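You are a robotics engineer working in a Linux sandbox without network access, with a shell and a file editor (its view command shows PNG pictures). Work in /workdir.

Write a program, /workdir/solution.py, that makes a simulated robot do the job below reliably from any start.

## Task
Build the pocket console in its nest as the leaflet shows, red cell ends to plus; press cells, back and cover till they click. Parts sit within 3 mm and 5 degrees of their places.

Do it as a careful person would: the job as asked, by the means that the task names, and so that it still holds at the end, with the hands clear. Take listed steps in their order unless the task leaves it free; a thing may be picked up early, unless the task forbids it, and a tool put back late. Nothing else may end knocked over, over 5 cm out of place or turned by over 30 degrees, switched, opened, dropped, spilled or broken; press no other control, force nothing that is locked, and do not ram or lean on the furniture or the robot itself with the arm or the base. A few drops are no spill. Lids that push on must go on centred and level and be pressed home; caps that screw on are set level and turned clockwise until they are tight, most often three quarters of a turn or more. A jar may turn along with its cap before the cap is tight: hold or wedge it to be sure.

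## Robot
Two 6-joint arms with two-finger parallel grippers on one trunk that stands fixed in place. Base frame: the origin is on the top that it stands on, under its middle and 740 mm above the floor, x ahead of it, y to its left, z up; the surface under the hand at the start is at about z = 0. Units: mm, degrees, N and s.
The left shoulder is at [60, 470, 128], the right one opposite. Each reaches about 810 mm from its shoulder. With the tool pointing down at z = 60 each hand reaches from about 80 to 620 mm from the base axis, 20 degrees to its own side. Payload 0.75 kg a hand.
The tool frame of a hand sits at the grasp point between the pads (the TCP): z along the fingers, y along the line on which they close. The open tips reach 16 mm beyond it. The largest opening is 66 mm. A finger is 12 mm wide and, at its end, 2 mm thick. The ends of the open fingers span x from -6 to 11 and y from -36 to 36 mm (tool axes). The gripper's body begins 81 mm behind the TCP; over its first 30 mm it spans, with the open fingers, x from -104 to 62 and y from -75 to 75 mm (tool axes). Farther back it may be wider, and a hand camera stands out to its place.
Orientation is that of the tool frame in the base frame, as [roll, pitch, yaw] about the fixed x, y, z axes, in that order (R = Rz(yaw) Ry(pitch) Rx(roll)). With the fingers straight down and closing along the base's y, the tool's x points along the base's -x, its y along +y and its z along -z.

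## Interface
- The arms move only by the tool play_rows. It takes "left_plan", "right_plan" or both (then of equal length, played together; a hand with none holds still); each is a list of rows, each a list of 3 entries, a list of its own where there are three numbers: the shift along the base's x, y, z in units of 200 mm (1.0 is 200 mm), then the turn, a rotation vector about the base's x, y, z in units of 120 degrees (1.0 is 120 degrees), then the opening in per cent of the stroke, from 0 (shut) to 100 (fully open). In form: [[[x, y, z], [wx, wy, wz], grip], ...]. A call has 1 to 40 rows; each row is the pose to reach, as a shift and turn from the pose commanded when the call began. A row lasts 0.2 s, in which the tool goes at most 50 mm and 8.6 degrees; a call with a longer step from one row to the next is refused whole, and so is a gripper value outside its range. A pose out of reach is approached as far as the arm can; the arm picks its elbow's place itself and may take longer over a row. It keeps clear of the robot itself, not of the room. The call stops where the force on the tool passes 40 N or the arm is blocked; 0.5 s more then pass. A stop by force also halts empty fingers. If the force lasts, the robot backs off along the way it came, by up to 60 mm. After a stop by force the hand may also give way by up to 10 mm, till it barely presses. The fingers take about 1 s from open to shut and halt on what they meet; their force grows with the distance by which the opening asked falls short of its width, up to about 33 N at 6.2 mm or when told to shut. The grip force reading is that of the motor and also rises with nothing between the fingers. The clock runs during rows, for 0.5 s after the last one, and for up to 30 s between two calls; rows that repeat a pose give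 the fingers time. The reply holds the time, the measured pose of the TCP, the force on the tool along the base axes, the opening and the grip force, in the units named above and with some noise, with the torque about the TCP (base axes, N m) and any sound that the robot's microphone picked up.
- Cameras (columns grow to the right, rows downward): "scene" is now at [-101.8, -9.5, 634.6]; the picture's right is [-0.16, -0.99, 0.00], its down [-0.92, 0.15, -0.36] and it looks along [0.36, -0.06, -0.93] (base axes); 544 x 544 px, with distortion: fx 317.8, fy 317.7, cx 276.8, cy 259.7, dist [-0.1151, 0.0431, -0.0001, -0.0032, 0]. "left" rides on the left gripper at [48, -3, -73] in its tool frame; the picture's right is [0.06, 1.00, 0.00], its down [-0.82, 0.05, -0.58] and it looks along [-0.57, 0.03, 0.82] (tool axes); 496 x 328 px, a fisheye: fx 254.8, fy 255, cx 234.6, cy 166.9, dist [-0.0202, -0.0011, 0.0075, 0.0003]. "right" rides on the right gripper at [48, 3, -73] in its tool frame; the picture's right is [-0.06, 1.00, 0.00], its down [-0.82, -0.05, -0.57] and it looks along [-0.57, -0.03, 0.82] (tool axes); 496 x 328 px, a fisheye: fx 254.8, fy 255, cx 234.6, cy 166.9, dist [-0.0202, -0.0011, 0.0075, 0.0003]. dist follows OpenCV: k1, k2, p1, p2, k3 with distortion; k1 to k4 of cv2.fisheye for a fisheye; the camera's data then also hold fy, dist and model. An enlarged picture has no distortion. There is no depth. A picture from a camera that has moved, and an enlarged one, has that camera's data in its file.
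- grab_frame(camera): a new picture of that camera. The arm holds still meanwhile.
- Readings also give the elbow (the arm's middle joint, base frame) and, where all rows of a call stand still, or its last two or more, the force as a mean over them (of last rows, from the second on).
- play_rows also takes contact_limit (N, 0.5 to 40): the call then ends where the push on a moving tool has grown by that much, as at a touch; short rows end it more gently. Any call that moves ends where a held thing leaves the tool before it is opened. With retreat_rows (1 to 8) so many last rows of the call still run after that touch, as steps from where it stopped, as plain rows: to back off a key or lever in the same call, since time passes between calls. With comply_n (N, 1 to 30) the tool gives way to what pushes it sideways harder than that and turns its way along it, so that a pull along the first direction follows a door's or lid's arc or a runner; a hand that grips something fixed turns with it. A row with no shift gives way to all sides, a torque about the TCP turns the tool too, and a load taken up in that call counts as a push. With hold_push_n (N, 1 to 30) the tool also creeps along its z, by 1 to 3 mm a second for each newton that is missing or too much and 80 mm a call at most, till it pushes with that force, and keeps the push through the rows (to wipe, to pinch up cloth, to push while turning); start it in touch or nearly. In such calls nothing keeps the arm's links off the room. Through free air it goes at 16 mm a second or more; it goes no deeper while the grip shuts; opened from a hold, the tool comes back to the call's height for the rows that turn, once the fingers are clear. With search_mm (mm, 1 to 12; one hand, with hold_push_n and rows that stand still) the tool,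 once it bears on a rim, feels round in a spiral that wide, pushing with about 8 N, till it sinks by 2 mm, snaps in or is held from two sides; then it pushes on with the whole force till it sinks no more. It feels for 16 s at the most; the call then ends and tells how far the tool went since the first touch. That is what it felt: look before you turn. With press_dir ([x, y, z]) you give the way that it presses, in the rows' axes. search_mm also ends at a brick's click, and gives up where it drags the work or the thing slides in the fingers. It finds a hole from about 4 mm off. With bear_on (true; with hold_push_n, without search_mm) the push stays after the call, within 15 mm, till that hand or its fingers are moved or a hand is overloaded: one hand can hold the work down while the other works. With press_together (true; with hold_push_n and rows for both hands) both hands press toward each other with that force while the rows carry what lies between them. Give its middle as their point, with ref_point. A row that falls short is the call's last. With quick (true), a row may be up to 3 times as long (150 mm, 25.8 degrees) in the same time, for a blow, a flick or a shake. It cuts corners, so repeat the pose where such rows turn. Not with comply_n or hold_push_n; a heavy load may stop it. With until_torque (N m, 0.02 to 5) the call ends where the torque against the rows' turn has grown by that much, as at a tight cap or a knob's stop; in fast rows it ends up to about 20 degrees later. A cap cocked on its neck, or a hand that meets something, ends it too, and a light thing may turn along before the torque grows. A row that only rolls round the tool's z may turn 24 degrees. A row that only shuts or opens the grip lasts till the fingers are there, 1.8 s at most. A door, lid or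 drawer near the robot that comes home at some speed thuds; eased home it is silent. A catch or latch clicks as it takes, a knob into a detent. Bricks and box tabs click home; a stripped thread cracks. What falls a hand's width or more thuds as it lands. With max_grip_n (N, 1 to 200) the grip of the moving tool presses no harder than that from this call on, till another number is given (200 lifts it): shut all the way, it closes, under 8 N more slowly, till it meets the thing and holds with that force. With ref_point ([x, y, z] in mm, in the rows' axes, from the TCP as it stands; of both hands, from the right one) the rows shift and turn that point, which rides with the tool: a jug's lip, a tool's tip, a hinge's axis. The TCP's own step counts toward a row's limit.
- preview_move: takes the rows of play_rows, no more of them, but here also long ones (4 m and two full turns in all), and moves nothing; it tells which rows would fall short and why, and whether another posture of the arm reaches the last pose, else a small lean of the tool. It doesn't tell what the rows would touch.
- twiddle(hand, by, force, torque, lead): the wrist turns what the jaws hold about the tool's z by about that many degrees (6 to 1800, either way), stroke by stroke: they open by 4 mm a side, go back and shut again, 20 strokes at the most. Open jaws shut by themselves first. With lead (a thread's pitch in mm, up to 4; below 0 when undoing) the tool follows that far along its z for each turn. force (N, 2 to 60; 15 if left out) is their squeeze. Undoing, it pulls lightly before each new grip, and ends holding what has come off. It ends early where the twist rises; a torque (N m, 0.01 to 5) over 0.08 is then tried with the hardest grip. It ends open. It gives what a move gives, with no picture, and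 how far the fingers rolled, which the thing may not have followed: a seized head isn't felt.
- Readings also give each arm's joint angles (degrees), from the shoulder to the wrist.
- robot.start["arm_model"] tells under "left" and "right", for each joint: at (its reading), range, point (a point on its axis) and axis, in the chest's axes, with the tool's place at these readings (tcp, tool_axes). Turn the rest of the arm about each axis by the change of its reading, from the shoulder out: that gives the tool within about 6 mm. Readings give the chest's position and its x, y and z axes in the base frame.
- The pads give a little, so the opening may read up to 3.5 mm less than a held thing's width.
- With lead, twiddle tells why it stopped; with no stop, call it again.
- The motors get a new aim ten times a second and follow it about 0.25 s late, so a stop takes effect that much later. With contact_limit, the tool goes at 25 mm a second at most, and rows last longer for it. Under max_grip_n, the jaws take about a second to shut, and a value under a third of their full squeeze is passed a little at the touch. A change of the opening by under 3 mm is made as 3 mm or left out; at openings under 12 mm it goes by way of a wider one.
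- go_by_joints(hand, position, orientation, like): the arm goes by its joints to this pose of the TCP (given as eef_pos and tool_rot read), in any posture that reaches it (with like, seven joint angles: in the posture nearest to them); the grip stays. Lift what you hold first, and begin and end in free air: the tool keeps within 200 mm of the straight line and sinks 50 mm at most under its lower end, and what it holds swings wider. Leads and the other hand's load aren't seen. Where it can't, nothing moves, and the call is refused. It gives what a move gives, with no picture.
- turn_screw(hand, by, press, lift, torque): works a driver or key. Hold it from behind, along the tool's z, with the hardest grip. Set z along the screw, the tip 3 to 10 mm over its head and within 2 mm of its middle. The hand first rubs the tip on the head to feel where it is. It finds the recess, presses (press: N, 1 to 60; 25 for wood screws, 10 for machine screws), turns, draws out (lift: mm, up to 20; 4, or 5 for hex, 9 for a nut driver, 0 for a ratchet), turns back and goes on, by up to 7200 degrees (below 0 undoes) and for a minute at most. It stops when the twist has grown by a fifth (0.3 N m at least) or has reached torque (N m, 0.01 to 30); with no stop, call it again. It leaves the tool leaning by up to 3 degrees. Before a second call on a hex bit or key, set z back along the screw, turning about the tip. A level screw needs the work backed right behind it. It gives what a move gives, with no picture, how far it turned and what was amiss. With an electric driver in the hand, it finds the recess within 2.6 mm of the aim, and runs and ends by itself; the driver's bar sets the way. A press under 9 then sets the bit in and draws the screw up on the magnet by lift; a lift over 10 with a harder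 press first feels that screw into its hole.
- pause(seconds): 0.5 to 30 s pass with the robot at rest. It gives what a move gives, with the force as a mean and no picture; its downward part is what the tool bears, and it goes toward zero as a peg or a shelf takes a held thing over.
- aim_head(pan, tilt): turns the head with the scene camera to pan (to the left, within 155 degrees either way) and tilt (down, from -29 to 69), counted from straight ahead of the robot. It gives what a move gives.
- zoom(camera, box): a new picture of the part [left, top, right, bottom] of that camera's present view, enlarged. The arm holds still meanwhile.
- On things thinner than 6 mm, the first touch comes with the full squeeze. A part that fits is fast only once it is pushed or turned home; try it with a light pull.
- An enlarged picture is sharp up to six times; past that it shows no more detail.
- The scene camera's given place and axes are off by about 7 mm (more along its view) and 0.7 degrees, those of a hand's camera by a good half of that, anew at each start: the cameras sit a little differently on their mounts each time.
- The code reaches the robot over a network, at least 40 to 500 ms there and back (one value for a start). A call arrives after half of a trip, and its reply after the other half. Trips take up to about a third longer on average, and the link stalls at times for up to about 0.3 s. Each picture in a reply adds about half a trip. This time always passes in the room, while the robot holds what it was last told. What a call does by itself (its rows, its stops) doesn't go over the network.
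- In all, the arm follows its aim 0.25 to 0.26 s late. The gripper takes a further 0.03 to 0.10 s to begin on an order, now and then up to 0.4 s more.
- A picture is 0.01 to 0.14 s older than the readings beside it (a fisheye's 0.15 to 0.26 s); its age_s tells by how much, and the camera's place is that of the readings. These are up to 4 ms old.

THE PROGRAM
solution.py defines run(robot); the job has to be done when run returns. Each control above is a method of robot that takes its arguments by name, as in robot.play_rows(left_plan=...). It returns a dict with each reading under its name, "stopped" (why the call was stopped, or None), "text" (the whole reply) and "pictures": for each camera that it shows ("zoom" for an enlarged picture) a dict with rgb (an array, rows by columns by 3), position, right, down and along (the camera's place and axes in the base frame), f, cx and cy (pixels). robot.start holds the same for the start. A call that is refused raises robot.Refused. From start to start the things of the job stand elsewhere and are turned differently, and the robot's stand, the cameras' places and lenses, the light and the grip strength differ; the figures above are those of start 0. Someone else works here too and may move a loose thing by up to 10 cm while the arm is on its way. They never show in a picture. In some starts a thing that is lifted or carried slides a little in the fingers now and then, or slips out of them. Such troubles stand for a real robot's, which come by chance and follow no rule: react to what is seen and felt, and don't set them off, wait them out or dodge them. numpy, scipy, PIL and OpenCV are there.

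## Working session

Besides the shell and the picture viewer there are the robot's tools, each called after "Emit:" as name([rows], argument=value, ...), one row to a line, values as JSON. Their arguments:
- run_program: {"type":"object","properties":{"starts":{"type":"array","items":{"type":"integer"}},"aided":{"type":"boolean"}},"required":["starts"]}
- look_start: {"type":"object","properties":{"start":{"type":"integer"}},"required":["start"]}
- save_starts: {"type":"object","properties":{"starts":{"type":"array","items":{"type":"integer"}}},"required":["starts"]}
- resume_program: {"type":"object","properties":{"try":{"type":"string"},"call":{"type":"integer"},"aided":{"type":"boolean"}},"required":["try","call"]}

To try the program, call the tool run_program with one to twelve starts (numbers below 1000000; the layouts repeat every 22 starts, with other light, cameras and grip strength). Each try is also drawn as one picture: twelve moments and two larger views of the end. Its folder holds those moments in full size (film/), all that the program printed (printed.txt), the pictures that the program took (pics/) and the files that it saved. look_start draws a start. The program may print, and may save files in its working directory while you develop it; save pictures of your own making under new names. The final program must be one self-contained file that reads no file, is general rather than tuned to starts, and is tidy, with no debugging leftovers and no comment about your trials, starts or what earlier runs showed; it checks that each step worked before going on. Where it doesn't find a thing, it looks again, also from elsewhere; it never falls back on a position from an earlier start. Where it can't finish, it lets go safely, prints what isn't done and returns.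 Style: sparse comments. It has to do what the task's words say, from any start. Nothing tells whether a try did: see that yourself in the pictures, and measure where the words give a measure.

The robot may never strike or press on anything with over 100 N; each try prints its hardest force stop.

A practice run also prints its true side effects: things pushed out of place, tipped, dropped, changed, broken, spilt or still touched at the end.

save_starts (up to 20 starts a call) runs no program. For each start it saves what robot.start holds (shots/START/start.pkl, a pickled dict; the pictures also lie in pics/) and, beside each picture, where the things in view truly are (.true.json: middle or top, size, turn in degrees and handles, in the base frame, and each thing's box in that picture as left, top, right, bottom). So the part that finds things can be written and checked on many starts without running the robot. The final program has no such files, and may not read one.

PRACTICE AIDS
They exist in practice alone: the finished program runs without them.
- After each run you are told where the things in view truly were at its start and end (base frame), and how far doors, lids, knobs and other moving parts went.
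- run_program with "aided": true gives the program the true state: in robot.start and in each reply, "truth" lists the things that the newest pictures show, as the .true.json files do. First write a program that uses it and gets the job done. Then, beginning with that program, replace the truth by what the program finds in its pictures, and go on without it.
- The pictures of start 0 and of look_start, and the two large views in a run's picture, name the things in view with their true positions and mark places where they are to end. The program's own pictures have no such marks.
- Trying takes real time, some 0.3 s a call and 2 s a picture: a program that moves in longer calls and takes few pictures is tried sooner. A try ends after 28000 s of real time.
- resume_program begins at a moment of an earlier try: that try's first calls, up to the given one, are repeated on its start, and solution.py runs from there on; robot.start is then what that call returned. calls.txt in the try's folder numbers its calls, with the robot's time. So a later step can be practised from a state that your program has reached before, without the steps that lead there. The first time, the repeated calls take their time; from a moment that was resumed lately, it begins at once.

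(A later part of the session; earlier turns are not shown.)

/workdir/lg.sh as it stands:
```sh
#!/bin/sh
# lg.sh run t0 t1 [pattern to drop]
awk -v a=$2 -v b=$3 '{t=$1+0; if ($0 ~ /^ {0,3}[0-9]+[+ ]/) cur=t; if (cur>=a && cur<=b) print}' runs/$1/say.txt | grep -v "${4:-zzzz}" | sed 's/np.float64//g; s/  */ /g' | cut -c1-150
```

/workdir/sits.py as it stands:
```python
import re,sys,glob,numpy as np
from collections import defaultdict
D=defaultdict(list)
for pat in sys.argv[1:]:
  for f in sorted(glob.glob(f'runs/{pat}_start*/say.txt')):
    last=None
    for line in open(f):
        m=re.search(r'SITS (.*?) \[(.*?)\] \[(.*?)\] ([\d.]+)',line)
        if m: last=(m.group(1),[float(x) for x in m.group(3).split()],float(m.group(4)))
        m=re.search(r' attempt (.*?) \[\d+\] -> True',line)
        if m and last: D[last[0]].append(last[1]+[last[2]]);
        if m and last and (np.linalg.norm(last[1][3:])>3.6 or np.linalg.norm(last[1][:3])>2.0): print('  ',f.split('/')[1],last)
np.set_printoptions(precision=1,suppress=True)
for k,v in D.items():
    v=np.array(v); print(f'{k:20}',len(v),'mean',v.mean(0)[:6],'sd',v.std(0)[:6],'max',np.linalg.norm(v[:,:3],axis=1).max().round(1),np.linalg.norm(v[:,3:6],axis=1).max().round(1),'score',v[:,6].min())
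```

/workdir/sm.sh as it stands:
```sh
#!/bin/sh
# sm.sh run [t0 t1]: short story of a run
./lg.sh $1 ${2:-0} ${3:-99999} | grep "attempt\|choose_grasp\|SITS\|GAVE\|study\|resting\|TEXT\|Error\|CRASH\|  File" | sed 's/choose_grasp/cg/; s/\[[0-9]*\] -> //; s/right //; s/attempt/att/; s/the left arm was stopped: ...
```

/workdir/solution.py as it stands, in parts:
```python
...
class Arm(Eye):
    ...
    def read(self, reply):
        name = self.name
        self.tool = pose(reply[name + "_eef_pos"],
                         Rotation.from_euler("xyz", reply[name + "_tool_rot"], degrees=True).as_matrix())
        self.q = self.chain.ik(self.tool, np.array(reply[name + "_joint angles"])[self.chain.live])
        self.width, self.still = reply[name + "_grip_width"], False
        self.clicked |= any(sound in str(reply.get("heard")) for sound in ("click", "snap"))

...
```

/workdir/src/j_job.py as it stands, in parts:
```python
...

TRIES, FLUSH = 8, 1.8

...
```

```bash
cd /workdir && ls runs/032_start152 runs/032_start152/film; cat runs/032_start152/printed.txt | tail -5; grep -n -i "stop" runs/032_start152/calls.txt | head
```

```text
runs/032_start152:
calls.txt
film
film.png
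log.pkl
pics
printed.txt
say.txt
solution.py

runs/032_start152/film:
00_0s.png
01_58s.png
02_112s.png
03_240s.png
04_369s.png
05_648s.png
06_832s.png
07_1143s.png
08_1406s.png
09_1917s.png
10_2239s.png
11_2557s.png
```

```bash
cd /workdir && ./lg.sh 032_start152 1930 2300 | cut -c1-170 | head -150
```

```text
1938 #257 obs left face 0.94 146 [-0.52 0.17 -0.22 0.2 0.38 0.08] [ 0.14 -0.14 -0.19]
1944 #259 obs left face 0.84 128 [-0.02 0.42 -0.27 -0.18 0.3 0.08] [ 0.07 -0.35 0.08]
1944 #260 SITS near cell [0.8 5.4] [ 0.8 -0.2 5.4 -9.3 -0. 0.1] 0.95 
1951+7 #260 creep <158.5 -25.3 53.2 l171> [5] -> None [-0.45 0.12 -0.19] [ 0.5 -0.1 0.2]
1958+12 #260 guide <158.5 -25.3 45.2 l171> [9] -> 4.37 [ 0.22 0.96 -4.37] [ 1. -0. 0.1]
 push [-0.1 0.2 -0.1 0. -0. 0. ] z 49.47 f [ 1.6 -7.6 14.4] False
 push [-0.03 0.14 -0.11 0.12 -0.19 -0. ] z 49.36 f [ 1.4 -6.5 18. ] False
 push [-0.1 0.19 -0. 0. -0. 0.1 ] z 49.36 f [ 1.5 -5. 21.4] False
 push [-0. 0.2 -0.2 -0. 0. 0. ] z 49.16 f [ 1.2 -6.9 26.1] False
 push [-0.14 0.22 -0.09 0.09 0.11 -0. ] z 49.08 f [ 1.4 -12.6 31. ] False
 EXTRA {} stopped in row 3 (left hand): the force on the tool passed its limit at 40 N (the readings are from after the stop); the commanded pose is n
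1944+38 #260 press left near cell [22] -> None
1988 #261 obs left face 0.89 154 [ 0.25 -1.2 0.04 -0.1 0.17 0.05] [-0.12 0.43 -0.01]
1995 #263 obs left face 0.84 129 [ 0. 0.08 0.18 -0.15 0.22 0.13] [-0.08 0.2 -0.15]
1995 #264 SITS near cell [1.5 3.8] [ 0.8 -1.3 3.8 -8.5 -0. 0.3] 0.92 
2002 #265 obs left face 0.93 149 [-0.04 -0.56 -0.11 0.26 0.24 0.03] [-0.05 0.45 -0.06]
2008 #267 obs left face 0.82 136 [-0.04 0.33 -0.16 -0.27 0.38 0.02] [-0.04 0.06 0.07]
2008 #268 SITS near cell [1.4 3.4] [ 0.7 -1.2 3.4 -8.7 -0. 0.2] 0.91 
2015+6 #268 creep <158.5 -26.9 51.2 l172> [4] -> None [ 0.19 -0.41 -0.4 ] [ 0.6 0.1 -0. ]
2020+10 #268 guide <158.5 -26.9 43.2 l172> [7] -> 5.99 [ 0.08 0.31 -5.99] [ 0.7 0.1 -0. ]
 push [-0.01 0.23 -0.09 0.1 0.01 -0. ] z 49.11 f [-1.7 9.3 7.5] False
 push [-0.06 0.1 -0.01 0.01 -0.1 0.1 ] z 49.1 f [-1.5 5.8 13.9] False
 push [-0.04 0.02 -0.09 0.09 0.11 -0. ] z 49.01 f [-0.2 -3.3 23.8] False
 push [-0.01 0.3 -0.1 -0. 0. -0. ] z 48.91 f [-0.1 1.8 22.4] False
 push [-0.04 0.12 -0.09 0.09 0.11 -0. ] z 48.83 f [ 0.7 -4.2 30.1] False
 EXTRA {} stopped in row 3 (left hand): the force on the tool passed its limit at 40 N (the readings are from after the stop); the commanded pose is n
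2008+34 #268 press left near cell [19] -> None
2049 #269 obs left face 0.92 144 [ 0.02 -0.82 0.08 0.12 0.25 -0.01] [-0.06 0.49 -0.05]
2055 #271 obs left face 0.83 134 [ 0.12 0.66 0.07 -0.15 0.4 0.11] [-0.13 -0.11 -0.07]
2055 #272 SITS near cell [0.9 4.4] [ 0.6 -0.7 4.4 -7.3 -0. 0.3] 0.91 
1995+60 #272 attempt near cell [28] -> False
2062 #273 obs left face 0.92 146 [-0.26 -0.68 0.09 0.36 0.14 0.14] [ 0.07 0.37 -0.14]
2068 #275 obs left face 0.78 135 [ 0.24 0.36 -0.05 -0.17 0.32 0.05] [-0.13 -0.01 -0.07]
2068 #276 SITS near cell [0.7 4.7] [ 0.6 -0.4 4.7 -7. -0. 0.3] 0.9 
2075+5 #276 creep <158.4 -26.7 52.6 l174> [4] -> None [ 0.05 -0.2 -0.06] [-0. 0. 0.1]
2080+10 #276 guide <158.4 -26.7 44.6 l174> [7] -> 4.46 [ 0.04 0.62 -4.46] [0.1 0. 0.1]
 push [-0.03 -0.24 -0.2 -0.11 0.09 0.1 ] z 48.82 f [ 2.2 -9.8 14.3] False
 push [ 0.1 0.1 -0.6 -0. 0. -0. ] z 48.23 f [ 1.2 -6.7 17.9] False
 push [-0.01 0.11 -0.1 -0. 0. -0.1 ] z 48.13 f [ 1.3 -15.5 24.6] False
 push [-0.04 0.2 0.01 -0.01 0.1 0. ] z 48.13 f [ 0.4 -9.4 28. ] False
 push [-0.1 0.19 -0.1 0. -0. 0.1 ] z 48.03 f [ 1.2 -12.6 33.4] False
 EXTRA {} stopped in row 3 (left hand): the force on the tool passed its limit at 40 N (the readings are from after the stop); the commanded pose is n
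2068+34 #276 press left near cell [19] -> None
2108 #277 obs left face 0.94 148 [-0.01 0.18 -0.13 0.15 0.19 0.06] [-0.09 -0.08 0.05]
2115 #279 obs left face 0.85 135 [-0.08 0.23 -0.14 -0.22 0.34 0.08] [-0.04 -0.19 0.15]
2115 #280 SITS near cell [1.6 2.8] [ 0.8 -1.4 2.8 -5.8 -0. 0.5] 0.9 
2055+60 #280 attempt near cell [28] -> False
2121 #281 obs left face 0.9 143 [-0.12 -0.43 0.4 0.34 -0.04 0.05] [ 0.06 0.18 -0.19]
2128 #283 obs left face 0.83 131 [ 0.14 -0.41 -0.18 0.26 0.3 0.06] [-0.06 0.39 -0.04]
2128 #284 SITS near cell [1.5 2.1] [ 0.8 -1.3 2.1 -6.4 -0. 0.4] 0.91 
2128+0 #284 choose_grasp left near cell [0] -> (grip10/0 <0.0 0.0 -2.0 l180> 18)
2134 #285 obs left face 0.86 137 [-0.08 0.39 0.15 -0.02 0.18 0.06] [-0. -0.01 -0.15]
2137+0 #286 align <158.5 -28.4 40.5 l174> [0] -> None [ -0.67 -1.4 -13.22] [-0.1 0. -0. ]
2137+3 #286 creep <158.5 -27.8 46.5 l174> [2] -> None [ 0.53 -0.21 -1.1 ] [ 0.4 0.1 -0. ]
2140+10 #286 guide <158.5 -28.4 40.5 l174> [7] -> -0.59 [ 0.05 -0.14 0.59] [-0.6 -0.1 -0. ]
 in hand #287 True [0.85, 0.81] [-0.44 -0.01 -0.05 0. 0.04 0.07] at [-0.88 -0.01 -2.7 ] hold z -2.66 w 9.4
2152+5 #287 guide <158.6 -28.1 44.8 l174> [3] -> -0.24 [-0.1 -0.08 -0.24] [-0.4 -0. -0. ]
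 DRIFT [ 0.21 -0.43 0.29 -0.1 -0.01 -0. ] 2
2160+8 #288 guide <158.6 -28.1 39.8 l174> [5] -> 0.08 [-0.07 0.05 -0.08] [ 0.2 -0.1 -0.1]
2169+4 #288 creep <159.3 -27.6 46.8 l174> [3] -> None [ 0.17 -0.21 2.3 ] [-0.5 -0.1 0. ]
2167+8 #288 let_go left board [5] -> None
2128+47 #288 pick left near cell [29] -> !! the near cell is wedged in the board
2115+60 #288 attempt near cell [33] -> !! the near cell is wedged in the board
2175+4 #288 recover [3] -> None
2184 #289 obs scene face 0.78 158 [-0.13 0.06 -0.07 0.08 0.4 -0.1 ] [ 0.07 -0.03 0.01]
2184 #290 obs scene key tray 0.76 407 [ 0.16 -0.17 -0.07 0.01 -0.01 0.02] [-0.04 0.07 0.02]
2184 #291 obs scene board tray 0.92 254 [-0.04 0.38 0.18 -0.13 -0.02 -0.03] [ 0.01 -0.17 -0.1 ]
2180+5 #291 look_round [1] -> None
2194 #292 obs left face 0.84 101 [ 0.17 -0.25 -0.43 -0.03 0.53 -0.11] [-0.15 0.11 0.19]
 DRIFT [ 0.05 -0.11 0.41 -0.03 -0.13 -0.05] 2
2203 #294 obs left face 0.86 134 [ 0.45 -0.1 -0.03 0.36 0.25 -0.08] [-0.3 0.12 0.07]
2213 #296 obs left face 0.73 112 [-0.09 -0.33 0.2 -0.05 0.57 -0.02] [-0.11 0.2 -0.09]
2184+29 #297 study near cell [158.58 -28.68 42.67] [8] -> True
2184+29 #297 locate near cell [8] -> None
2237 #298 obs left face 0.89 147 [-0.2 -0.35 0.34 0.49 0.03 0.01] [ 0.07 0.38 -0.34]
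2243 #300 obs left face 0.79 134 [ 0.32 0.67 -0.15 -0.12 0.29 0.06] [-0.17 -0.18 -0.13]
2243 #301 SITS near cell [1.4 2.9] [ 1. -1. 2.9 -5.9 -0. 0.5] 0.86 
2250+4 #301 creep <158.9 -27.7 50.7 l175> [3] -> None [ 0.3 -0.16 -0.65] [-0.4 0. 0.2]
2255+12 #301 guide <158.9 -27.7 42.7 l175> [9] -> 5.03 [-0.13 0.86 -5.03] [1.2 0.2 0.1]
 push [-0.26 0. -0.01 0.01 -0.1 0. ] z 47.71 f [ 2. -5.5 11.9] False
 push [-0.1 0.19 -0.1 0. -0. 0.1 ] z 47.61 f [ 4.3 -17.1 19.7] False
 push [-0.14 0.62 -0.09 0.09 0.11 0.1 ] z 47.52 f [ 0.2 -1.2 19.6] False
 EXTRA {'heard': 'snap'} None
 TEXT heard: snap
 push [-0.02 0.76 -0.98 0.2 0.02 -0. ] z 46.54 f [ 0.7 -4.1 23.9] True
2243+32 #301 press left near cell [18] -> None
2281 #302 obs left face 0.9 153 [-0.34 0.63 0.21 0.28 0.05 0.23] [ 0.12 -0.41 -0.22]
2287 #304 obs left face 0.82 134 [-0.1 0.14 0.04 0.02 0.36 0.12] [ 0.1 -0.34 -0.19]
2287 #305 SITS near cell [1.1 0.6] [ 0.8 -0.8 0.6 -0.3 -0. 0.4] 0.87 C
2184+103#305 attempt near cell [34] -> True
 WALL 3558 cpu 358
2287+0 #305 choose_grasp left back [0] -> (grip57.8/10 <0.0 0.0 8.0 l180> 66)
2295 #306 obs left board tray 0.88 252 [-0.45 0.24 0.01 -0.19 -0.03 -0.05] [ 0.22 -0.12 0.05]
2298+0 #307 align <214.3 182.6 12.2 l180> [0] -> None [ -0.24 -0.65 -12.93] [-0.2 0. 0. ]
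2298+6 #307 creep <214.3 182.6 18.2 l180> [4] -> None [ 0.03 -0.05 0.43] [0.3 0.2 0. ]
2287+36 #308 pick left back [20] -> None
 DRIFT [ 0.2 -0.33 0.48 -0.1 -0.01 0. ] 2
 in hand #309 True [0.97, 0.96] [ 0.07 0.1 -0.02 0.22 0.1 -0.04] at [-1. -0.08 -0.33] hold z -0.24 w 57.5
2287+141#322 attempt back [75] -> True
 WALL 3720 cpu 362
2287+141#322fit_in back [75] -> None
```

```bash
cd /workdir && cat src/f_arm.py
```

```text
# ---------------------------------------------------------------- the arms

class Trouble(Exception):
    """A step did not work out."""


class NoWay(Trouble):
    """A move was not begun, because it cannot be made."""


TIP = pose([3.7, 0, 15.3], rot([0, 0.4, 0]))


def approach(hand):
    """The way in which a hand comes up to its work."""
    return hand[:3, 2] if slant(hand) > 28 else np.array([0, 0, -1.0])


class Calibration:
    """Kalman filter for the errors of the arms and the head, and for where the fixtures stand."""

    def __init__(self):
        self.x, self.P, self.slots = np.zeros(0), np.zeros((0, 0)), {}

    def enter(self, key, value, spread):
        if key not in self.slots:
            self.slots[key] = slice(len(self.x), len(self.x) + len(value))
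            self.x, self.P = np.r_[self.x, value], block_diag(self.P, np.eye(len(value)))
        slot = self.slots[key]
        self.P[slot], self.P[:, slot] = 0, 0
        self.x[slot], self.P[slot, slot] = value, np.diag(np.square(spread))

    def of(self, key):
        return self.x[self.slots[key]]

    def miss(self, eye, fixture, seen, centre, x):
        """How far the fixture's place is from where the eye saw it, and how that changes with the estimate."""
        def at(x):
            return gap(eye.posed(x[self.slots[eye]]) @ seen @ centre, fixture.posed(x[self.slots[fixture]]) @ centre)

        r, J = at(x), np.zeros((6, len(x)))
        for k in np.r_[self.slots[eye], self.slots[fixture]]:
            J[:, k] = (at(x + 0.01 * (np.arange(len(x)) == k)) - r) / 0.01
        return r, J

    def doubt(self, eye, fixture):
        J = self.miss(eye, fixture, inv(eye.T) @ fixture.T, np.eye(4), self.x)[1]
        return np.sqrt(np.trace((J @ self.P @ J.T)[:3, :3]))

    def observe(self, eye, fixture, found):
        """Takes in a fit of a fixture; what the errors do not explain becomes the eye's trim for that place."""
        seen, centre = inv(eye.T) @ found.T, shift(*apply(inv(found.T), found.centre))
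        slot, x, eye.trim = self.slots[fixture], self.x, np.zeros(3)
        self.P[slot, slot] += np.diag(np.square([0.15, 0.15, 0.02, 0.05]))
        noise = 2 * found.doubt + np.diag(np.square([0.3, 0.3, 0.3, 0.12, 0.12, 0.12]))
        for _ in range(2):
            r, J = self.miss(eye, fixture, seen, centre, x)
            r = r + J @ (self.x - x)
            S = J @ self.P @ J.T + noise
            surprise = r @ np.linalg.solve(S, r)
            gain = self.P @ J.T @ np.linalg.inv(S + noise * max(0.0, surprise / 12 - 1))
            x = self.x - gain @ r
        self.x, self.P = x, self.P - gain @ J @ self.P
        unexplained = self.miss(eye, fixture, seen, centre, x)[0][:3]
        eye.trim = np.linalg.solve(np.eye(3) + found.doubt[:3, :3] / 0.8 ** 2, unexplained)


class Eye:
    """Something that carries a camera."""

    def __init__(self, robot, name, calibration, picture):
        self.robot, self.name, self.calibration = robot, name, calibration
        self.lens, self.camera, self.trim = View(picture), np.eye(4), np.zeros(3)

    @property
    def T(self):
        return self.posed(self.calibration.of(self))

    def picture(self, point=None, radius=0.0):
        """The whole picture, or an enlarged one of a ball round a point."""
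        self.settle()
        if point is None:
            return self.placed(View(self.robot.grab_frame(camera=self.name)["pictures"][self.name]))
        lens = self.lens
        lens.T = self.T @ self.camera
        half = np.clip(radius * scale(lens, point), lens.size[0] / 12, lens.size.min() / 2 - 1)
        u, v = np.clip(lens.project(point), half, lens.size - half)
        reply = self.robot.zoom(camera=self.name, box=[float(e) for e in (u - half, v - half, u + half, v + half)])
        return self.placed(View(reply["pictures"]["zoom"]))

    def settle(self):
        """Waits till the camera has come to rest."""


class Head(Eye):
    def __init__(self, robot, calibration):
        super().__init__(robot, "scene", calibration, robot.start["pictures"]["scene"])
        self.pan = None
        self.aim(0)

    def aim(self, pan):
        if pan != self.pan:
            self.robot.aim_head(pan=pan, tilt=68)
            self.pan, self.mount = pan, View(self.robot.grab_frame(camera="scene")["pictures"]["scene"]).T
            self.calibration.enter(self, np.zeros(6), [7, 7, 9, 0.7, 0.7, 0.7])

    def posed(self, errors):
        return shift(*self.trim) @ nudge(self.mount, errors)

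    def placed(self, view):
        view.T, view.own = self.T, []
        return view


class Play:
    """A cloud of guesses at each joint's dead band, narrowed by how the joints answer small commands."""

    BAND = np.array([0.28, 1.05, 0.5, 0.14, 0.25, 0.15])
    CREEP = np.array([0.085, 0.03, 0.1, 0.2, 0.12, 0.2])
    random = np.random.default_rng(0)

    def __init__(self, middle, turning):
        self.turning = turning
        self.middle = middle + self.scatter([0.035, 0.1, 0.07, 0.04, 0.07, 0.07], 0.13)
        self.band = self.BAND * (1 + self.scatter([0.2, 0.08, 0.15, 0.2, 0.25, 0.2], 0))

    def scatter(self, each, turned):
        noise = self.random.normal(size=(200, 9))
        return noise[:, :6] * each + turned * noise[:, 6:] @ self.turning.T

    def motion(self, lag):
        beyond = lag[..., None, :] - self.middle
        return beyond - (1 - self.CREEP) * np.clip(beyond, -self.band, self.band)

    def learn(self, lag, moved):
        guessed = self.motion(lag) + self.scatter(0.035, 0.035)
        state = np.c_[self.middle, self.band]
        a, b = state - state.mean(0), guessed - guessed.mean(0)
        state += (moved - guessed) @ np.linalg.solve(b.T @ b, b.T @ a)
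        self.middle, self.band = state[:, :6] + self.scatter(0.04, 0.045), np.maximum(state[:, 6:], 0.04)

    def best(self, lag, coupling, slopes, goal):
        """The change of the first three joints' commands that comes nearest to a goal for slopes @ motion."""
        wanted = np.linalg.solve(slopes[:3] @ coupling, goal[:3])
        mean, spread = (self.middle.mean(0) - lag)[:3] + wanted, np.diag((self.BAND[:3] + np.abs(wanted) / 2) ** 2)
        for _ in range(6):
            tries = self.random.multivariate_normal(mean, spread, 100)
            misses = self.motion(lag + tries @ coupling.T) @ slopes.T - goal
            cost = np.sum(misses.mean(1) ** 2 + 0.4 * misses.var(1), 1) + 0.1 * np.sum(tries ** 2, 1)
            best = tries[np.argsort(cost)[:12]]
            mean, spread = best[:4].mean(0), 1.5 * np.cov(best.T)
        return best[0]


class Arm(Eye):
    """Moves one hand in the calibrated frame, making up for each joint's sag and friction."""

    FRICTION = np.array([0.2, 1.0, 0.38, 0.08, 0.12, 0.12])
    STIFFNESS = np.array([130.0, 130.0, 227.0, 78.0, 100.0, 20.0])
    HULL = np.array([(-2, 1.1, -22, 79), (-22.5, 19, -60.3, 74.8), (16.8, 19.6, -63.6, 75.3)])

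    def __init__(self, robot, name, calibration, tray):
        start = robot.start
        super().__init__(robot, name, calibration, start["pictures"][name])
        chest = pose(start["chest position"], Rotation.from_matrix(np.array(start["chest axes"]).T).as_matrix())
        self.chain = Chain(start["arm_model"][name], chest)
        self.base, self.tray = self.chain.point[1], tray
        self.stand_by = shift(205, np.sign(self.base[1]) * 330, 170) @ DOWN
        calibration.enter(self, np.zeros(12), [0.8, 0.6, 0.4, 3, 3, 3, 0.4, 0.4, 0.6, 0.25, 0.25, 0.25])
        self.play, self.lost, self.calibrated, self.clicked = None, True, False, False
        self.read(start)
        self.camera = inv(self.tool @ TIP) @ self.lens.T
        self.command, self.opening, self.squeeze, self.load = self.tool, 66, 15.0, None

    def read(self, reply):
        name = self.name
        self.tool = pose(reply[name + "_eef_pos"],
                         Rotation.from_euler("xyz", reply[name + "_tool_rot"], degrees=True).as_matrix())
        self.q = self.chain.ik(self.tool, np.array(reply[name + "_joint angles"])[self.chain.live])
        self.width, self.still = reply[name + "_grip_width"], False
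        self.clicked |= any(sound in str(reply.get("heard")) for sound in ("click", "snap"))

    def settle(self):
        for _ in range(3):
            if not self.still:
                before = self.T
                self.send([self.command])
                self.still = np.linalg.norm(gap(before, self.T)[:3]) < 0.35

    def placed(self, view):
        view.T, view.own = self.T @ self.camera, [(jaws(round(2 * self.width) / 2), self.T)]
        return view

    def errors(self, errors=None):
        errors = self.calibration.of(self) if errors is None else errors
        return errors[:6], TIP @ nudge(np.eye(4), errors[6:])

    def posed(self, errors=None, q=None):
        offsets, tip = self.errors(errors)
        return shift(*self.trim) @ self.chain.fk((self.q if q is None else q) + offsets) @ tip

    def solve(self, T, near=None, margin=8):
        """Joint readings that put the hand at T with the wrist unflipped, or None."""
        offsets, tip = self.errors()
        tool = shift(*-self.trim) @ T @ inv(tip)
        if near is None:
            out = tool[:3, 3] - 220 * tool[:3, 2] - self.base
            waist = self.chain.at[0] + self.chain.axis[0, 2] * wrap(np.degrees(
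                np.arctan2(out[1], out[0]) - np.arctan2(*(self.chain.point[4] - self.base)[1::-1])))
            near = np.array([waist, 0.0, 110.0, 0.0, 70.0, 0.0])
            axis = self.chain.forward(near)[1][3:, 5]
            level = between(tool[:3, 2], self.chain.fk(near)[:3, 2]) @ tool[:3, :3]
            near[5] = rotvec(level @ self.chain.fk(near)[:3, :3].T) @ axis
        q = self.chain.ik(tool, near + offsets)
        if np.abs(gap(self.chain.fk(q), tool)).max() > 0.01:
            return None
        q = wrap(q - offsets)
        within = np.all((q > self.chain.range[:, 0] + margin) & (q < self.chain.range[:, 1] - margin))
        return q if within and abs(q[3]) < 110 - 2 * margin and min(q[2], q[4]) > 6 + 2 * margin else None

    def above(self, T, height):
        """The pose that much higher, set more upright where the arm's reach asks for it."""
        upright = pose(T[:3, 3], between(T[:3, 2], [0, 0, -1.0]) @ T[:3, :3])
        poses = [shift(z=height) @ blend(T, upright, s) for s in (0, 0.3, 0.6, 1)]
        return next((P for P in poses if self.solve(P, margin=3) is not None), poses[0])

    def joints(self, T, near=None):
        q = self.solve(T, near, margin=2)
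        if q is None:
            raise NoWay(f"the {self.name} arm cannot reach {np.round(T[:3, 3])}")
        return q

    def route(self, poses, q=None):
        """Joint readings through the poses that keep the fingertips on straight lines."""
        path = [self.q if q is None else q]
        for T in poses:
            a = path[-1]
            b = self.joints(T, a if np.linalg.norm(gap(self.posed(q=a), T)[3:]) < 30 else None)
            A, B = (apply(self.chain.fk(end), TIP[:3, 3]) for end in (a, b))
            length = np.linalg.norm(B - A)
            steps = np.linspace(0, 1, 2 + int(max(length / (14 if self.load else 30), np.abs(b - a).max() / 7)))
            for s in np.r_[steps[1:-1], 0.15 * steps[-2] + 0.85]:
                q = a + s * (b - a)
                on_line = pose(A + s * (B - A), (self.chain.fk(q) @ TIP)[:3, :3])
                path.append(self.chain.ik(on_line @ inv(TIP), q))
            path.append(b)
        return path[1:]

    def batches(self, poses):
        """Cuts commanded poses into the rows of calls."""
        steps, start, last = [], self.command, self.command
        for T in poses:
            d = gap(last, T)
            n = int(max(np.linalg.norm(d[:3]) / 48, np.linalg.norm(d[3:]) / 8.4)) + 1
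            steps, last = steps + [blend(last, T, (i + 1) / n) for i in range(n)], T
        while steps:
            rows = []
            while steps and len(rows) < 40 and not (rows and np.linalg.norm(rows[-1][1]) > 1.37):
                last = steps.pop(0)
                d = gap(start, last)
                rows.append([(d[:3] / 200).tolist(), (d[3:] / 120).tolist(), self.opening / 0.66])
            start = last
            yield {self.name + "_plan": rows}, last

    def lead(self, q):
        """By how much the joints' commands exceed their readings when friction bears none of the arm's weight."""
        reach = np.linalg.norm((self.chain.fk(q)[:3, 3] - self.base)[:2])
        return np.array([0, -0.5 - 0.0017 * reach, -0.3, 0, 0.02, 0])

    def at_rest(self, q):
        return self.chain.fk(q + self.lead(q))

    def send(self, poses):
        for plan, self.command in self.batches(poses):
            reply = self.robot.play_rows(max_grip_n=self.squeeze, **plan)
            self.read(reply)
            if reply["stopped"]:
                self.command, self.lost, self.play = self.tool, True, None
                raise Trouble(f"the {self.name} arm was stopped: {reply['stopped']}")

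    def leeway(self, q, width=66):
        """About how far the fingers keep from where the robot will not let them go, next to its own foot."""
        balls = np.vstack([(self.HULL + [0, width / 2, 0, 0]) * [1, s, 1, 1] for s in SIGNS])
        at = apply(turn(z=15) @ shift(*-self.base[:2]) @ self.at_rest(q) @ TIP, balls[:, :3])
        return np.min(np.linalg.norm(np.maximum(np.abs(at) - [31, 37, 71.5], 0), axis=1) - balls[:, 3])

    def can_follow(self, path):
        """Asks the robot whether its own body is out of the way along these readings, and just beside them."""
        rows, turned = [], np.zeros(3)
        for q in path[::-1 - len(path) // 40][::-1]:
            T = self.at_rest(q)
            margin = np.r_[3 * unit((self.base - T[:3, 3])[:2]), -2] * min(1.0, np.abs(q - self.q).max() / 30)
            d = gap(self.command, shift(*margin) @ T)
            turned = min(d[3:], d[3:] - 360 * unit(d[3:]), key=lambda same: np.linalg.norm(same - turned))
            rows.append([(d[:3] / 200).tolist(), (turned / 120).tolist(), self.opening / 0.66])
        return "fall short" not in self.robot.preview_move(**{self.name + "_plan": rows})["text"]

    def keep_up(self, aim):
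        if np.abs(self.q - aim).max() > 4:
            self.command, self.lost = self.at_rest(self.q), True
            raise Trouble(f"the {self.name} arm fell short")

    def regain(self):
        """Commands the present pose outright, in free air, so that the command is known again."""
        T = self.at_rest(self.q)
        like = np.zeros(7)
        like[self.chain.live] = self.q
        angles = Rotation.from_matrix(T[:3, :3]).as_euler("xyz", True)
        with suppress(self.robot.Refused):
            self.read(self.robot.go_by_joints(hand=self.name, position=T[:3, 3].tolist(),
                                              orientation=angles.tolist(), like=like.tolist()))
            self.command, self.lost, self.play = T, False, None

    def follow(self, path):
        """Goes along joint readings, leaning into each joint's friction on the way and easing off at the end."""
        aims, way, last = [], np.zeros(6), self.q
        for q in path:
            way = np.where(np.abs(q - last) > 0.012, np.sign(q - last), way)
            aims.append(self.chain.fk(q + self.lead(q) + way * self.FRICTION))
            last = q
        self.play = None
        eased = self.chain.fk(last + self.lead(last) + way * self.FRICTION * [0, 0.6, 0, 0, 0, 0])
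        self.send(aims + [aims[-1], eased])
        self.keep_up(last)

    def move(self, *poses):
        self.follow(self.route(poses))

    def slopes(self):
        """The fingertips' motion for each joint."""
        tool, J = self.chain.forward(self.q)
        J[:3] += np.radians(np.cross(J[3:].T, tool[:3, :3] @ TIP[:3, 3]).T)
        return J

    def wind(self, force):
        """How far the joints' commands must lead for the fingertips to exert a force."""
        return np.degrees(np.degrees(force @ self.slopes()[:3])) / 1000 / self.STIFFNESS

    def left(self, T):
        """The shift of the load, or of the empty fingertips, that is left till the hand is at T."""
        point = self.load.local if self.load else np.eye(4)
        return gap(self.T @ point, T @ point)[:3]

    def align(self, T, within):
        """Turns the hand like T; the robot follows turns only to some tenths of a degree."""
        for _ in range(5):
            miss = gap(self.T, T)[3:]
            if abs(miss[2]) < within and np.linalg.norm(miss[:2]) < within + 0.6:
                return
            self.play = None
            self.send([nudge(self.command @ TIP, np.r_[np.zeros(3), miss]) @ inv(TIP)] * 2)
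            self.keep_up(self.chain.ik(self.command, self.q))

    def step(self, move, T, force=np.zeros(3), least=-np.inf):
        """Shifts the fingertips a little, turned like T; learns from it if they made the least share of the move."""
        before, slopes, wind = self.q, self.slopes(), self.wind(force)
        aim = self.chain.ik(self.command, before)
        rates = np.linalg.inv(self.chain.forward(aim)[1])
        self.play = self.play or Play(self.lead(before), rates[:, 3:])
        shifting = np.linalg.inv(rates[:3, :3])
        weights = np.r_[1, 1, 0.85, np.full(3, 0.1 + (self.load.shape.size / 200 if self.load else 0))]
        goal = np.r_[move, np.clip(gap(self.T, T)[3:], -1, 1)]
        change = self.play.best(aim - before - wind, rates[:, :3] @ shifting, weights[:, None] * slopes, weights * goal)
        self.send([shift(*shifting @ change) @ self.command] * 2)
        aim = self.chain.ik(self.command, before) - wind
        self.keep_up(aim - self.lead(before))
        if slopes[:3] @ (self.q - before) @ move / (move @ move + 1e-6) > least:
            self.play.learn(aim - before, self.q - before)

    def creep(self, T, within=(0.4, 0.7), pace=3.0, tries=14):
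        """Steps to T through free air, keeping to the line of approach."""
        axis = approach(T)
        for _ in range(tries):
            left = self.left(T)
            along, across = left @ axis, left - (left @ axis) * axis
            if np.linalg.norm(across) < within[0] and abs(along) < within[1]:
                break
            on = np.clip(0.75 * along, -pace, pace) * np.clip(2 - np.linalg.norm(across) / (within[0] + 0.6), 0, 1)
            self.step(np.clip(across, -4, 4) + on * axis, T)

    def guide(self, T, bound=0.0, pace=1.5):
        """Goes to T along the line of approach, unless something stops the hand; gives the way that is left.

        Over the last stretch, as long as bound, it lets itself be led a little to the side.
        """
        axis = approach(T) * np.sign(self.left(T) @ approach(T))
        force, along = 0.0, self.left(T) @ axis
        while along > 0.4 and force < 2.5:
            across, before = np.clip(self.left(T) - along * axis, -1.2, 1.2), along
            if along < bound:
                across *= max(0.0, 1 - 0.5 / (np.linalg.norm(across) + 1e-6))
            self.step(across + min(along + 0.1, pace) * axis, T, force * axis, 0.2)
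            along = self.left(T) @ axis
            force = force + 0.7 if before - along < 0.3 else max(0.0, force - 0.4 * (before - along))
        self.step(np.zeros(3), T, least=np.inf)
        return self.left(T) @ axis

    def push(self, way):
        """Winds the joints up so that the fingertips press that way by some newtons more."""
        aim = self.chain.ik(self.command, self.q)
        self.send([self.chain.fk(aim + self.wind(force * way)) for force in (1.0, 2.0, 3.0)])

    def set_opening(self, width):
        width = int(np.clip(round(width), 0, 66))
        if width != self.opening:
            self.opening = width
            self.send([self.command] * 3)

    def find_fingers(self):
        """Measures how the camera sits on the hand."""
        sights, spread, guesses = [], (5, 5, 5, 0.4, 0.4, 0.4), []
        for width, sides in ((66, (-33, 33)), (24, (0,))):
            self.set_opening(width)
            views = [self.picture(apply(self.T, [0, y, -4]), 26) for y in sides]
            for view in views:
                view.T = self.camera
            sights.append((views, jaws(self.width)))
        for start in sorted(product(range(-15, 16, 3), repeat=3), key=np.linalg.norm):
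            T = fit(*sights[0], shift(*start), reach=3, spread=spread, prior=np.eye(4), count=100).T
            guesses.append([fit(*sight, T, reach=1, spread=spread, prior=np.eye(4), centre=np.zeros(3))
                            for sight in sights])
            if min(found.score for found in guesses[-1]) > 0.95:
                break
        fits = max(guesses, key=lambda pair: pair[0].score + pair[1].score)
        if min(found.score for found in fits) < 0.6:
            raise Trouble(f"the {self.name} fingers were not made out")
        weights = [np.linalg.inv(found.doubt) for found in fits]
        mean = np.linalg.solve(sum(weights), sum(w @ gap(np.eye(4), found.T) for w, found in zip(weights, fits)))
        self.camera = inv(nudge(np.eye(4), mean)) @ self.camera
        self.set_opening(66)
```

```bash
cd /workdir && cat src/i_plan.py; diff -r snap/f1 src | grep -c '^[<>]'
```

```text
# ---------------------------------------------------------------- handling

def cramp(room):
    """A cost that rises as the fingers' room shrinks."""
    return 4.0 / (min(room, 3.0) + 1.2) - 0.95


class Planner(Finder):
    def reachable(self, arm, hand, leeway=10.0, width=66):
        readings = [arm.solve(T) for T in (hand, hand @ shift(z=-25))]
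        return all(q is not None and arm.leeway(q, width) > leeway for q in readings)

    def swing(self, arm, hand, width=66):
        """A small cost for hands that are tilted, turned far from the arm's own direction, or close to its foot."""
        q = arm.solve(hand)
        return (0.02 * slant(hand) + 0.002 * abs(q[5]) + 0.01 * max(0.0, abs(q[5]) - 140)
                + 0.012 * max(0.0, 16 - arm.leeway(q, width)) ** 2)

    def seating(self, arm, part, hold, width):
        """The cost and pose, on its base, of the best way to seat a part that is held so; or None."""
        best, bodies = None, self.bodies(part)
        if abs(hold[0, 3]) > 25 or part.pitch and abs(np.degrees(np.arcsin(hold[0, 2])) - part.pitch) > 7:
            return None
        for spin in np.arange(0, 360, 15 if part.axis == 2 else 360 / part.turns):
            seat = part.seat @ turn(z=spin)
            hand = shift(z=0.5 + part.drop) @ part.base.T @ seat @ inv(hold)
            if slant(hand) < 29 and self.reachable(arm, hand):
                tight, wide = (self.room_for(hand, round(width) + spare, bodies) for spare in (3, 7))
                cost = self.swing(arm, hand) + cramp(max(tight, -1)) + 0.3 * cramp(max(wide, -0.5))
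                if tight > -0.3 and (best is None or cost < best[0]):
                    best = cost, seat
        return best

    def floor_room(self, part, tray):
        """A function that tells how much room a part would have at a spot on a tray's floor."""
        raised = [(shape, T) for shape, T in self.bodies(part)[2:] if shape is not tray.shape]
        raised.append((Shape([solid for solid in tray.shape.solids if solid.middle[2] > 4]), tray.T))
        ball = np.vstack([np.c_[circle(0, 0, part.shape.size + 1, 12), np.full(12, 3.0)], [0, 0, 3]])
        return lambda spot: self.clearance(ball + spot, raised, 8.0)

    def ledges(self, tray, room):
        """Points on the upper edges of a tray's walls and stands with free floor before them, and the way to it."""
        found, bounds = [], tray.shape.solids[0].high[:, :2].max(0)
        for solid in tray.shape.solids:
            if 9 < solid.high[0, 2] < 11:
                for a, b in zip(solid.high, np.roll(solid.high, -1, 0)):
                    out, count = unit(np.cross(b - a, [0, 0, 1])), int(np.linalg.norm(b - a) / 15)
                    out *= np.sign(out @ (a - solid.middle))
                    for point in np.linspace(a, b, 2 * count + 1)[1::2]:
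                        floor = np.r_[(point + 14 * out)[:2], 4]
                        if np.all(np.abs(floor[:2]) < bounds) and room(apply(tray.T, floor)) > 2:
                            found.append((apply(tray.T, point), tray.T[:3, :3] @ out))
        return found

    def propped(self, R, point, out):
        """The speaker's pose, on its side, with the magnet's end on a ledge; let go of, it topples onto its face."""
        R = turn(z=np.degrees(np.arctan2(-out[1], -out[0]) - np.arctan2(R[1, 2], R[0, 2]))) @ R
        axis = R[:3, 2]
        end = 8 * axis + 6 * unit(axis * axis[2] - [0, 0, 1])
        return shift(*point - 1.7 * out - end + [0, 0, 1.7 * max(0.0, axis[2])]) @ R

    def resting(self, arm, part, hold, width):
        """The pose in which to let go of a held part on the hand's tray so that it ends most upright; or None."""
        bodies, tray = self.bodies(part), arm.tray
        if part.home is not None and part.tray is tray:
            home = part.like(tray.T @ part.home, part.T)
            if slant(home @ inv(hold)) < 50 and self.reachable(arm, home @ inv(hold)):
                return home
        room = self.floor_room(part, tray)
        spots = sorted(apply(tray.T, lattice([0, 0, 4.0], (72, 72), 6.0).reshape(-1, 3)),
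                       key=lambda spot: 0.02 * np.linalg.norm(spot - tray.T[:3, 3] - [20, 40, 0]) - room(spot))[:3]
        lacking = rotvec(pose(R=between(hold[:3, 2], [0, 0, -1.0])))
        for allowed in (50, 44, 38, 30, 20, 10, 0):
            R = DOWN @ pose(R=rot(unit(lacking) * min(np.linalg.norm(lacking), allowed)) @ hold[:3, :3])
            if part.name == "speaker" and 62 < lean(R) < 125:
                poses = [self.propped(R, *ledge) for ledge in self.ledges(tray, room)]
            else:
                low = [*apply(R, part.shape.middle)[:2], apply(R, part.points)[:, 2].min()]
                poses = [shift(*spot) @ turn(z=yaw) @ shift(*np.negative(low)) @ R for spot in spots for yaw in YAWS]
            options = []
            for T in poses:
                hand = T @ inv(hold)
                if self.reachable(arm, hand):
                    gaps = self.room_for(hand, round(width) + 4, bodies)
                    if gaps > 0.3:
                        options.append((self.swing(arm, hand) + cramp(gaps), T))
            if options:
                return min(options, key=lambda option: option[0])[1]
        return None

    def prospect(self, arm, part, hold, width):
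        """What a hold will cost once the part is lifted, and whether the part has to be laid down again."""
        seating = self.seating(arm, part, hold, width)
        if seating or lean(part.T) < 60:
            return (seating[0], False) if seating else (0.0, True)
        rest = self.resting(arm, part, hold, width)
        tilt = 180 if rest is None else lean(rest)
        return 0.06 * tilt + 2 * (tilt > 33), True

    def grasps(self, part):
        """Ways to take hold of a part, by the least that they can cost; askew or off the middle is a last resort."""
        options = []
        variants = [(1.5 * bool(skew or aside) + 0.05 * abs(skew) + 0.3 * abs(aside), turn(z=skew) @ shift(aside))
                    for skew in (0, -12, 12, -24, 24) for aside in (0, -2.5, 2.5)]
        for rank, grip in enumerate(part.grips):
            for pitch in grip.pitches():
                fingers = apply(grip.hand(grip.sides[0], pitch), hand_points(grip.width + 1.0)[0])
                if part.shape.clearance(fingers, 1.0) < 0:
                    continue
                amiss = abs(pitch - part.pitch)
                detours = ((amiss > (5 if part.pitch else 27)) + 0.6 * (abs(pitch) > 62) + 0.6 * (abs(pitch) > 92)
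                           + grip.endwise + (grip.centre[1] != 0))
                for side in grip.sides:
                    local = grip.hand(side, pitch)
                    tilt = slant(part.T @ local)
                    if tilt < 52:
                        least = 0.3 * rank + 0.03 * amiss + 0.02 * tilt + 4 * detours
                        options += [(least + extra, detours, grip, side, pitch, local @ V) for extra, V in variants]
        return sorted(options, key=lambda option: option[0])

    def choose_grasp(self, arm, part):
        """The grip, the hand's pose on the part and the opening that serve best."""
        bodies, prospects, best = self.bodies(part), {}, None
        for least, detours, grip, side, pitch, local in self.grasps(part):
            if best and least + 0.4 > best[0]:
                break
            hand, width = part.T @ local, round(grip.width)
            if not self.reachable(arm, hand, -2, arm.opening):
                continue
            room, spare = max((self.room_for(hand, width + spare, bodies) * spare / 8, spare) for spare in (8, 4))
            if room < -0.8 or part.shape.clearance(apply(local, hand_points(width + spare)[0]), 1.0) < 1:
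                continue
            key = grip, pitch, side if part.axis != 2 else 0
            if key not in prospects:
                prospects[key] = self.prospect(arm, part, inv(grip.hand(side, pitch)), grip.width)
            later, detour = prospects[key]
            cost = least + self.swing(arm, hand, arm.opening) - 0.02 * slant(hand) + cramp(room)
            cost += later + 4 * (detour and not detours) + 8 * (room < -0.3)
            cost += sum(np.linalg.norm(gap(hand, other)) < 20 for other in part.misses)
            if (best is None or cost < best[0]) and self.way(arm, hand @ shift(z=-24), hand):
                best = cost, grip, local, width + spare
        if best is None:
            raise Trouble(f"there is no way to take hold of the {part.name}")
        return best[1:]
73
```

```bash
cd /workdir && ./sm.sh 032_start130 440 1330 150 | head -70; python sits.py 032 2>&1 | tail -30
```

```text
 461 #97 SITS teal key [0.6 1. ] [-0.4 -0.5 0.5 -1.9 -2.2 -0. ] 0.73 
 471+0 #97 resting orange key <123.8 -226.9 6.4 l37>
 471+0 #97 resting orange key <171.0 -266.2 7.2 l52>
 471+0 #97 resting orange key <123.8 -226.9 6.4 l37>
 471+0 #97 resting orange key <117.0 -226.9 6.6 l40>
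 471+0 #97 resting orange key <124.8 -226.9 7.2 l52>
 471+0 #97 resting orange key <170.4 -259.3 6.4 l37>
 471+0 #97 resting orange key <117.0 -226.9 6.6 l40>
 471+0 #97 resting orange key <170.9 -260.2 7.2 l52>
 471+0 #97 resting orange key <164.8 -256.5 6.9 l46>
 471+0 #97 resting orange key <116.0 -226.9 7.4 l55>
 471+0 #97 resting orange key <171.3 -260.9 8.1 l67>
 471+0 #97 resting orange key <118.2 -226.9 5.7 l25>
 471+0 #97 resting orange key <171.3 -266.9 8.1 l67>
 471+0 #97 resting orange key <116.0 -226.9 7.4 l55>
 471+0 #97 resting orange key <118.2 -226.9 5.7 l25>
 471+0 #97 resting orange key <163.9 -256.5 7.8 l61>
 471+0 #97 resting orange key <171.3 -260.9 8.1 l67>
 471+0 #97 resting orange key <165.9 -256.5 6.1 l31>
 471+0 #97 resting orange key <164.7 -264.8 7.7 l60>
 471+0 #97 cg orange key (grip12.6/8.5 <1.3 -1.9 10.3 l105> 17)
 461+162#99 att orange key !! the fingers did not get round the orange key
 633+25 #108 study orange key [ 143.11 -364.8 6.49] True
 673+0 #108 resting orange key <171.1 -266.0 7.4 l52>
 673+0 #108 resting orange key <125.0 -226.7 7.4 l52>
 673+0 #108 resting orange key <170.6 -259.1 6.5 l37>
 673+0 #108 resting orange key <171.1 -260.0 7.4 l52>
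 673+0 #108 resting orange key <165.0 -256.3 7.0 l46>
 673+0 #108 resting orange key <124.0 -226.7 6.5 l37>
 673+0 #108 resting orange key <117.1 -226.7 6.7 l40>
 673+0 #108 resting orange key <124.0 -226.7 6.5 l37>
 673+0 #108 resting orange key <117.1 -226.7 6.7 l40>
 673+0 #108 resting orange key <116.2 -226.7 7.6 l55>
 673+0 #108 resting orange key <171.4 -260.7 8.2 l67>
 673+0 #108 resting orange key <118.3 -226.7 5.8 l25>
 673+0 #108 resting orange key <171.5 -266.7 8.2 l67>
 673+0 #108 resting orange key <116.2 -226.7 7.6 l55>
 673+0 #108 resting orange key <164.1 -256.3 7.9 l61>
 673+0 #108 resting orange key <171.4 -260.7 8.2 l67>
 673+0 #108 resting orange key <166.1 -256.3 6.2 l31>
 673+0 #108 resting orange key <164.8 -264.7 7.9 l60>
 673+0 #108 resting orange key <168.9 -261.0 7.9 l60>
 673+0 #108 cg orange key (grip12.6/9.6 <1.2 -0.7 9.6 l90> 21)
 633+151#110 att orange key !! the fingers did not get round the orange key
 794+27 #119 study orange key [ 142.97 -364.36 6.81] True
 835+0 #119 resting orange key <123.9 -226.6 6.5 l37>
 835+0 #119 resting orange key <171.0 -266.0 7.4 l52>
 835+0 #119 resting orange key <123.9 -226.6 6.5 l37>
 835+0 #119 resting orange key <117.0 -226.6 6.7 l40>
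 835+0 #119 resting orange key <124.9 -226.6 7.4 l52>
 835+0 #119 resting orange key <170.5 -259.1 6.5 l37>
 835+0 #119 resting orange key <117.0 -226.6 6.7 l40>
 835+0 #119 resting orange key <171.0 -260.0 7.4 l52>
 835+0 #119 resting orange key <164.9 -256.2 7.0 l46>
 835+0 #119 resting orange key <169.8 -258.0 5.6 l22>
 835+0 #119 resting orange key <116.1 -226.6 7.6 l55>
 835+0 #119 resting orange key <171.3 -260.6 8.2 l67>
 835+0 #119 resting orange key <118.2 -226.6 5.8 l25>
 835+0 #119 resting orange key <116.1 -226.6 7.6 l55>
 835+0 #119 resting orange key <171.4 -266.6 8.2 l67>
 835+0 #119 resting orange key <164.0 -256.2 7.9 l61>
 835+0 #119 resting orange key <171.3 -260.6 8.2 l67>
 835+0 #119 resting orange key <166.0 -256.2 6.2 l31>
 835+0 #119 resting orange key <164.7 -264.6 7.9 l60>
 835+0 #119 resting orange key <168.8 -261.0 7.9 l60>
 835+0 #119 cg orange key (grip12.6/9.6 <1.4 -0.4 9.6 l90> 21)
 963+0 #123 resting orange key <164.6 -263.2 7.4 l52>
 794+196#124 att orange key False
 990+33 #130 study orange key [ 169.74 -263.63 10.09] True
1023+0 #130 resting orange key <168.6 -256.0 4.2 l0>
speaker              12 mean [-0.   0.1  0.8  0.1 -0.   0. ] sd [0.2 0.3 0.3 0.1 0.2 0. ] max 1.4 0.6 score 0.92
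screen               12 mean [-0.1  0.3  0.5  0.1 -0.5 -0. ] sd [0.2 0.2 0.3 0.1 0.2 0.2] max 1.2 1.0 score 0.78
teal key             12 mean [-0.1 -0.3  0.5 -1.1 -0.8  0. ] sd [0.3 0.4 0.3 1.5 1.2 0. ] max 1.2 3.5 score 0.71
orange key           12 mean [ 0.1  0.1  0.1  0.7 -0.4  0. ] sd [0.4 0.4 0.4 1.3 0.4 0. ] max 1.1 2.0 score 0.78
cross key            12 mean [-0.1 -0.2  0.5 -1.2  0.2 -0.1] sd [0.1 0.2 0.2 0.5 0.5 0.1] max 0.9 1.5 score 0.82
left shoulder key    12 mean [-0.2  0.3  0.2  0.6 -1.8  0.3] sd [0.3 0.2 0.2 0.7 1.1 0.6] max 0.8 3.5 score 0.66
right shoulder key   12 mean [-0.2  0.2  0.1  0.1 -1.8 -0.4] sd [0.3 0.3 0.3 0.4 1.2 0.6] max 0.8 3.4 score 0.72
oval pad             12 mean [ 0.1  0.4  0.5  0.2 -0.1  0. ] sd [0.3 0.4 0.1 0.2 0.2 0.3] max 1.2 0.9 score 0.97
round pad            12 mean [-0.   0.1  0.6  0.1 -0.1 -0.2] sd [0.5 0.4 0.2 0.1 0.2 0.3] max 1.2 0.7 score 0.89
board                12 mean [ 0.3  0.8  0.  -0.1 -0.5 -0. ] sd [0.4 0.2 0.3 0.2 0.5 0.1] max 1.3 1.9 score 0.68
far cell             12 mean [ 0.4 -0.1  0.3 -0.7  0.  -0. ] sd [0.2 0.3 0.4 1.2 0.  0.1] max 1.3 3.5 score 0.89
near cell            12 mean [ 0.6 -0.1  0.7  0.3  0.   0.1] sd [0.1 0.4 0.6 0.8 0.  0.3] max 1.6 2.6 score 0.87
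back                 12 mean [ 0.5 -0.   0.3 -0.  -0.1  0.1] sd [0.2 0.4 0.4 0.2 0.2 0.2] max 1.2 0.5 score 0.92
cover                12 mean [ 0.4  0.1  0.7  0.1 -0.1  0.1] sd [0.1 0.1 0.3 0.1 0.2 0.2] max 1.2 0.4 score 0.79
```

```bash
cd /workdir && sed -i 's/^TRIES, FLUSH = 8, 1.8/TRIES, FLUSH = 12, 1.8/' src/j_job.py && cat src/*.py > solution.py && python -m pyflakes solution.py 2>/dev/null; python -c "import ast;ast.parse(open('solution.py').read())" && wc solution.py && grep -n "open(\|pickle\|print(\|truth\|import " solution.py && awk 'length>120' solution.py | wc -l && rm -rf snap/f3 && cp -r src snap/f3 && md5sum solution.py; head -30 solution.py
```

```text
  2150  13266 107327 solution.py
7:from contextlib import suppress
8:from functools import lru_cache
9:from itertools import product
11:import cv2
12:import numpy as np
13:from scipy import ndimage
14:from scipy.linalg import block_diag
15:from scipy.spatial.distance import cdist
16:from scipy.spatial.transform import Rotation
2149:        print(f"Stopped because {trouble}. Not fitted: {', '.join(part.name for part in todo)}.")
0
fbbab3771f6e07bfd092a8beab6b7dee  solution.py
"""Builds the pocket console in its nest, part by part in the leaflet's order.

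Solid models of the kit are fitted to the cameras' pictures, which both places the things and calibrates the arms.
Each part is found, gripped, measured in the hand, lowered into its seat, pressed if it has to click, and inspected.
"""

from contextlib import suppress
from functools import lru_cache
from itertools import product

import cv2
import numpy as np
from scipy import ndimage
from scipy.linalg import block_diag
from scipy.spatial.distance import cdist
from scipy.spatial.transform import Rotation


# ---------------------------------------------------------------- geometry

def rot(vector_deg):
    return cv2.Rodrigues(np.radians(np.asarray(vector_deg, float)))[0]


def rotvec(R):
    return np.degrees(Rotation.from_matrix(R[:3, :3]).as_rotvec())


def pose(p=(0, 0, 0), R=None):
    T = np.eye(4)
```

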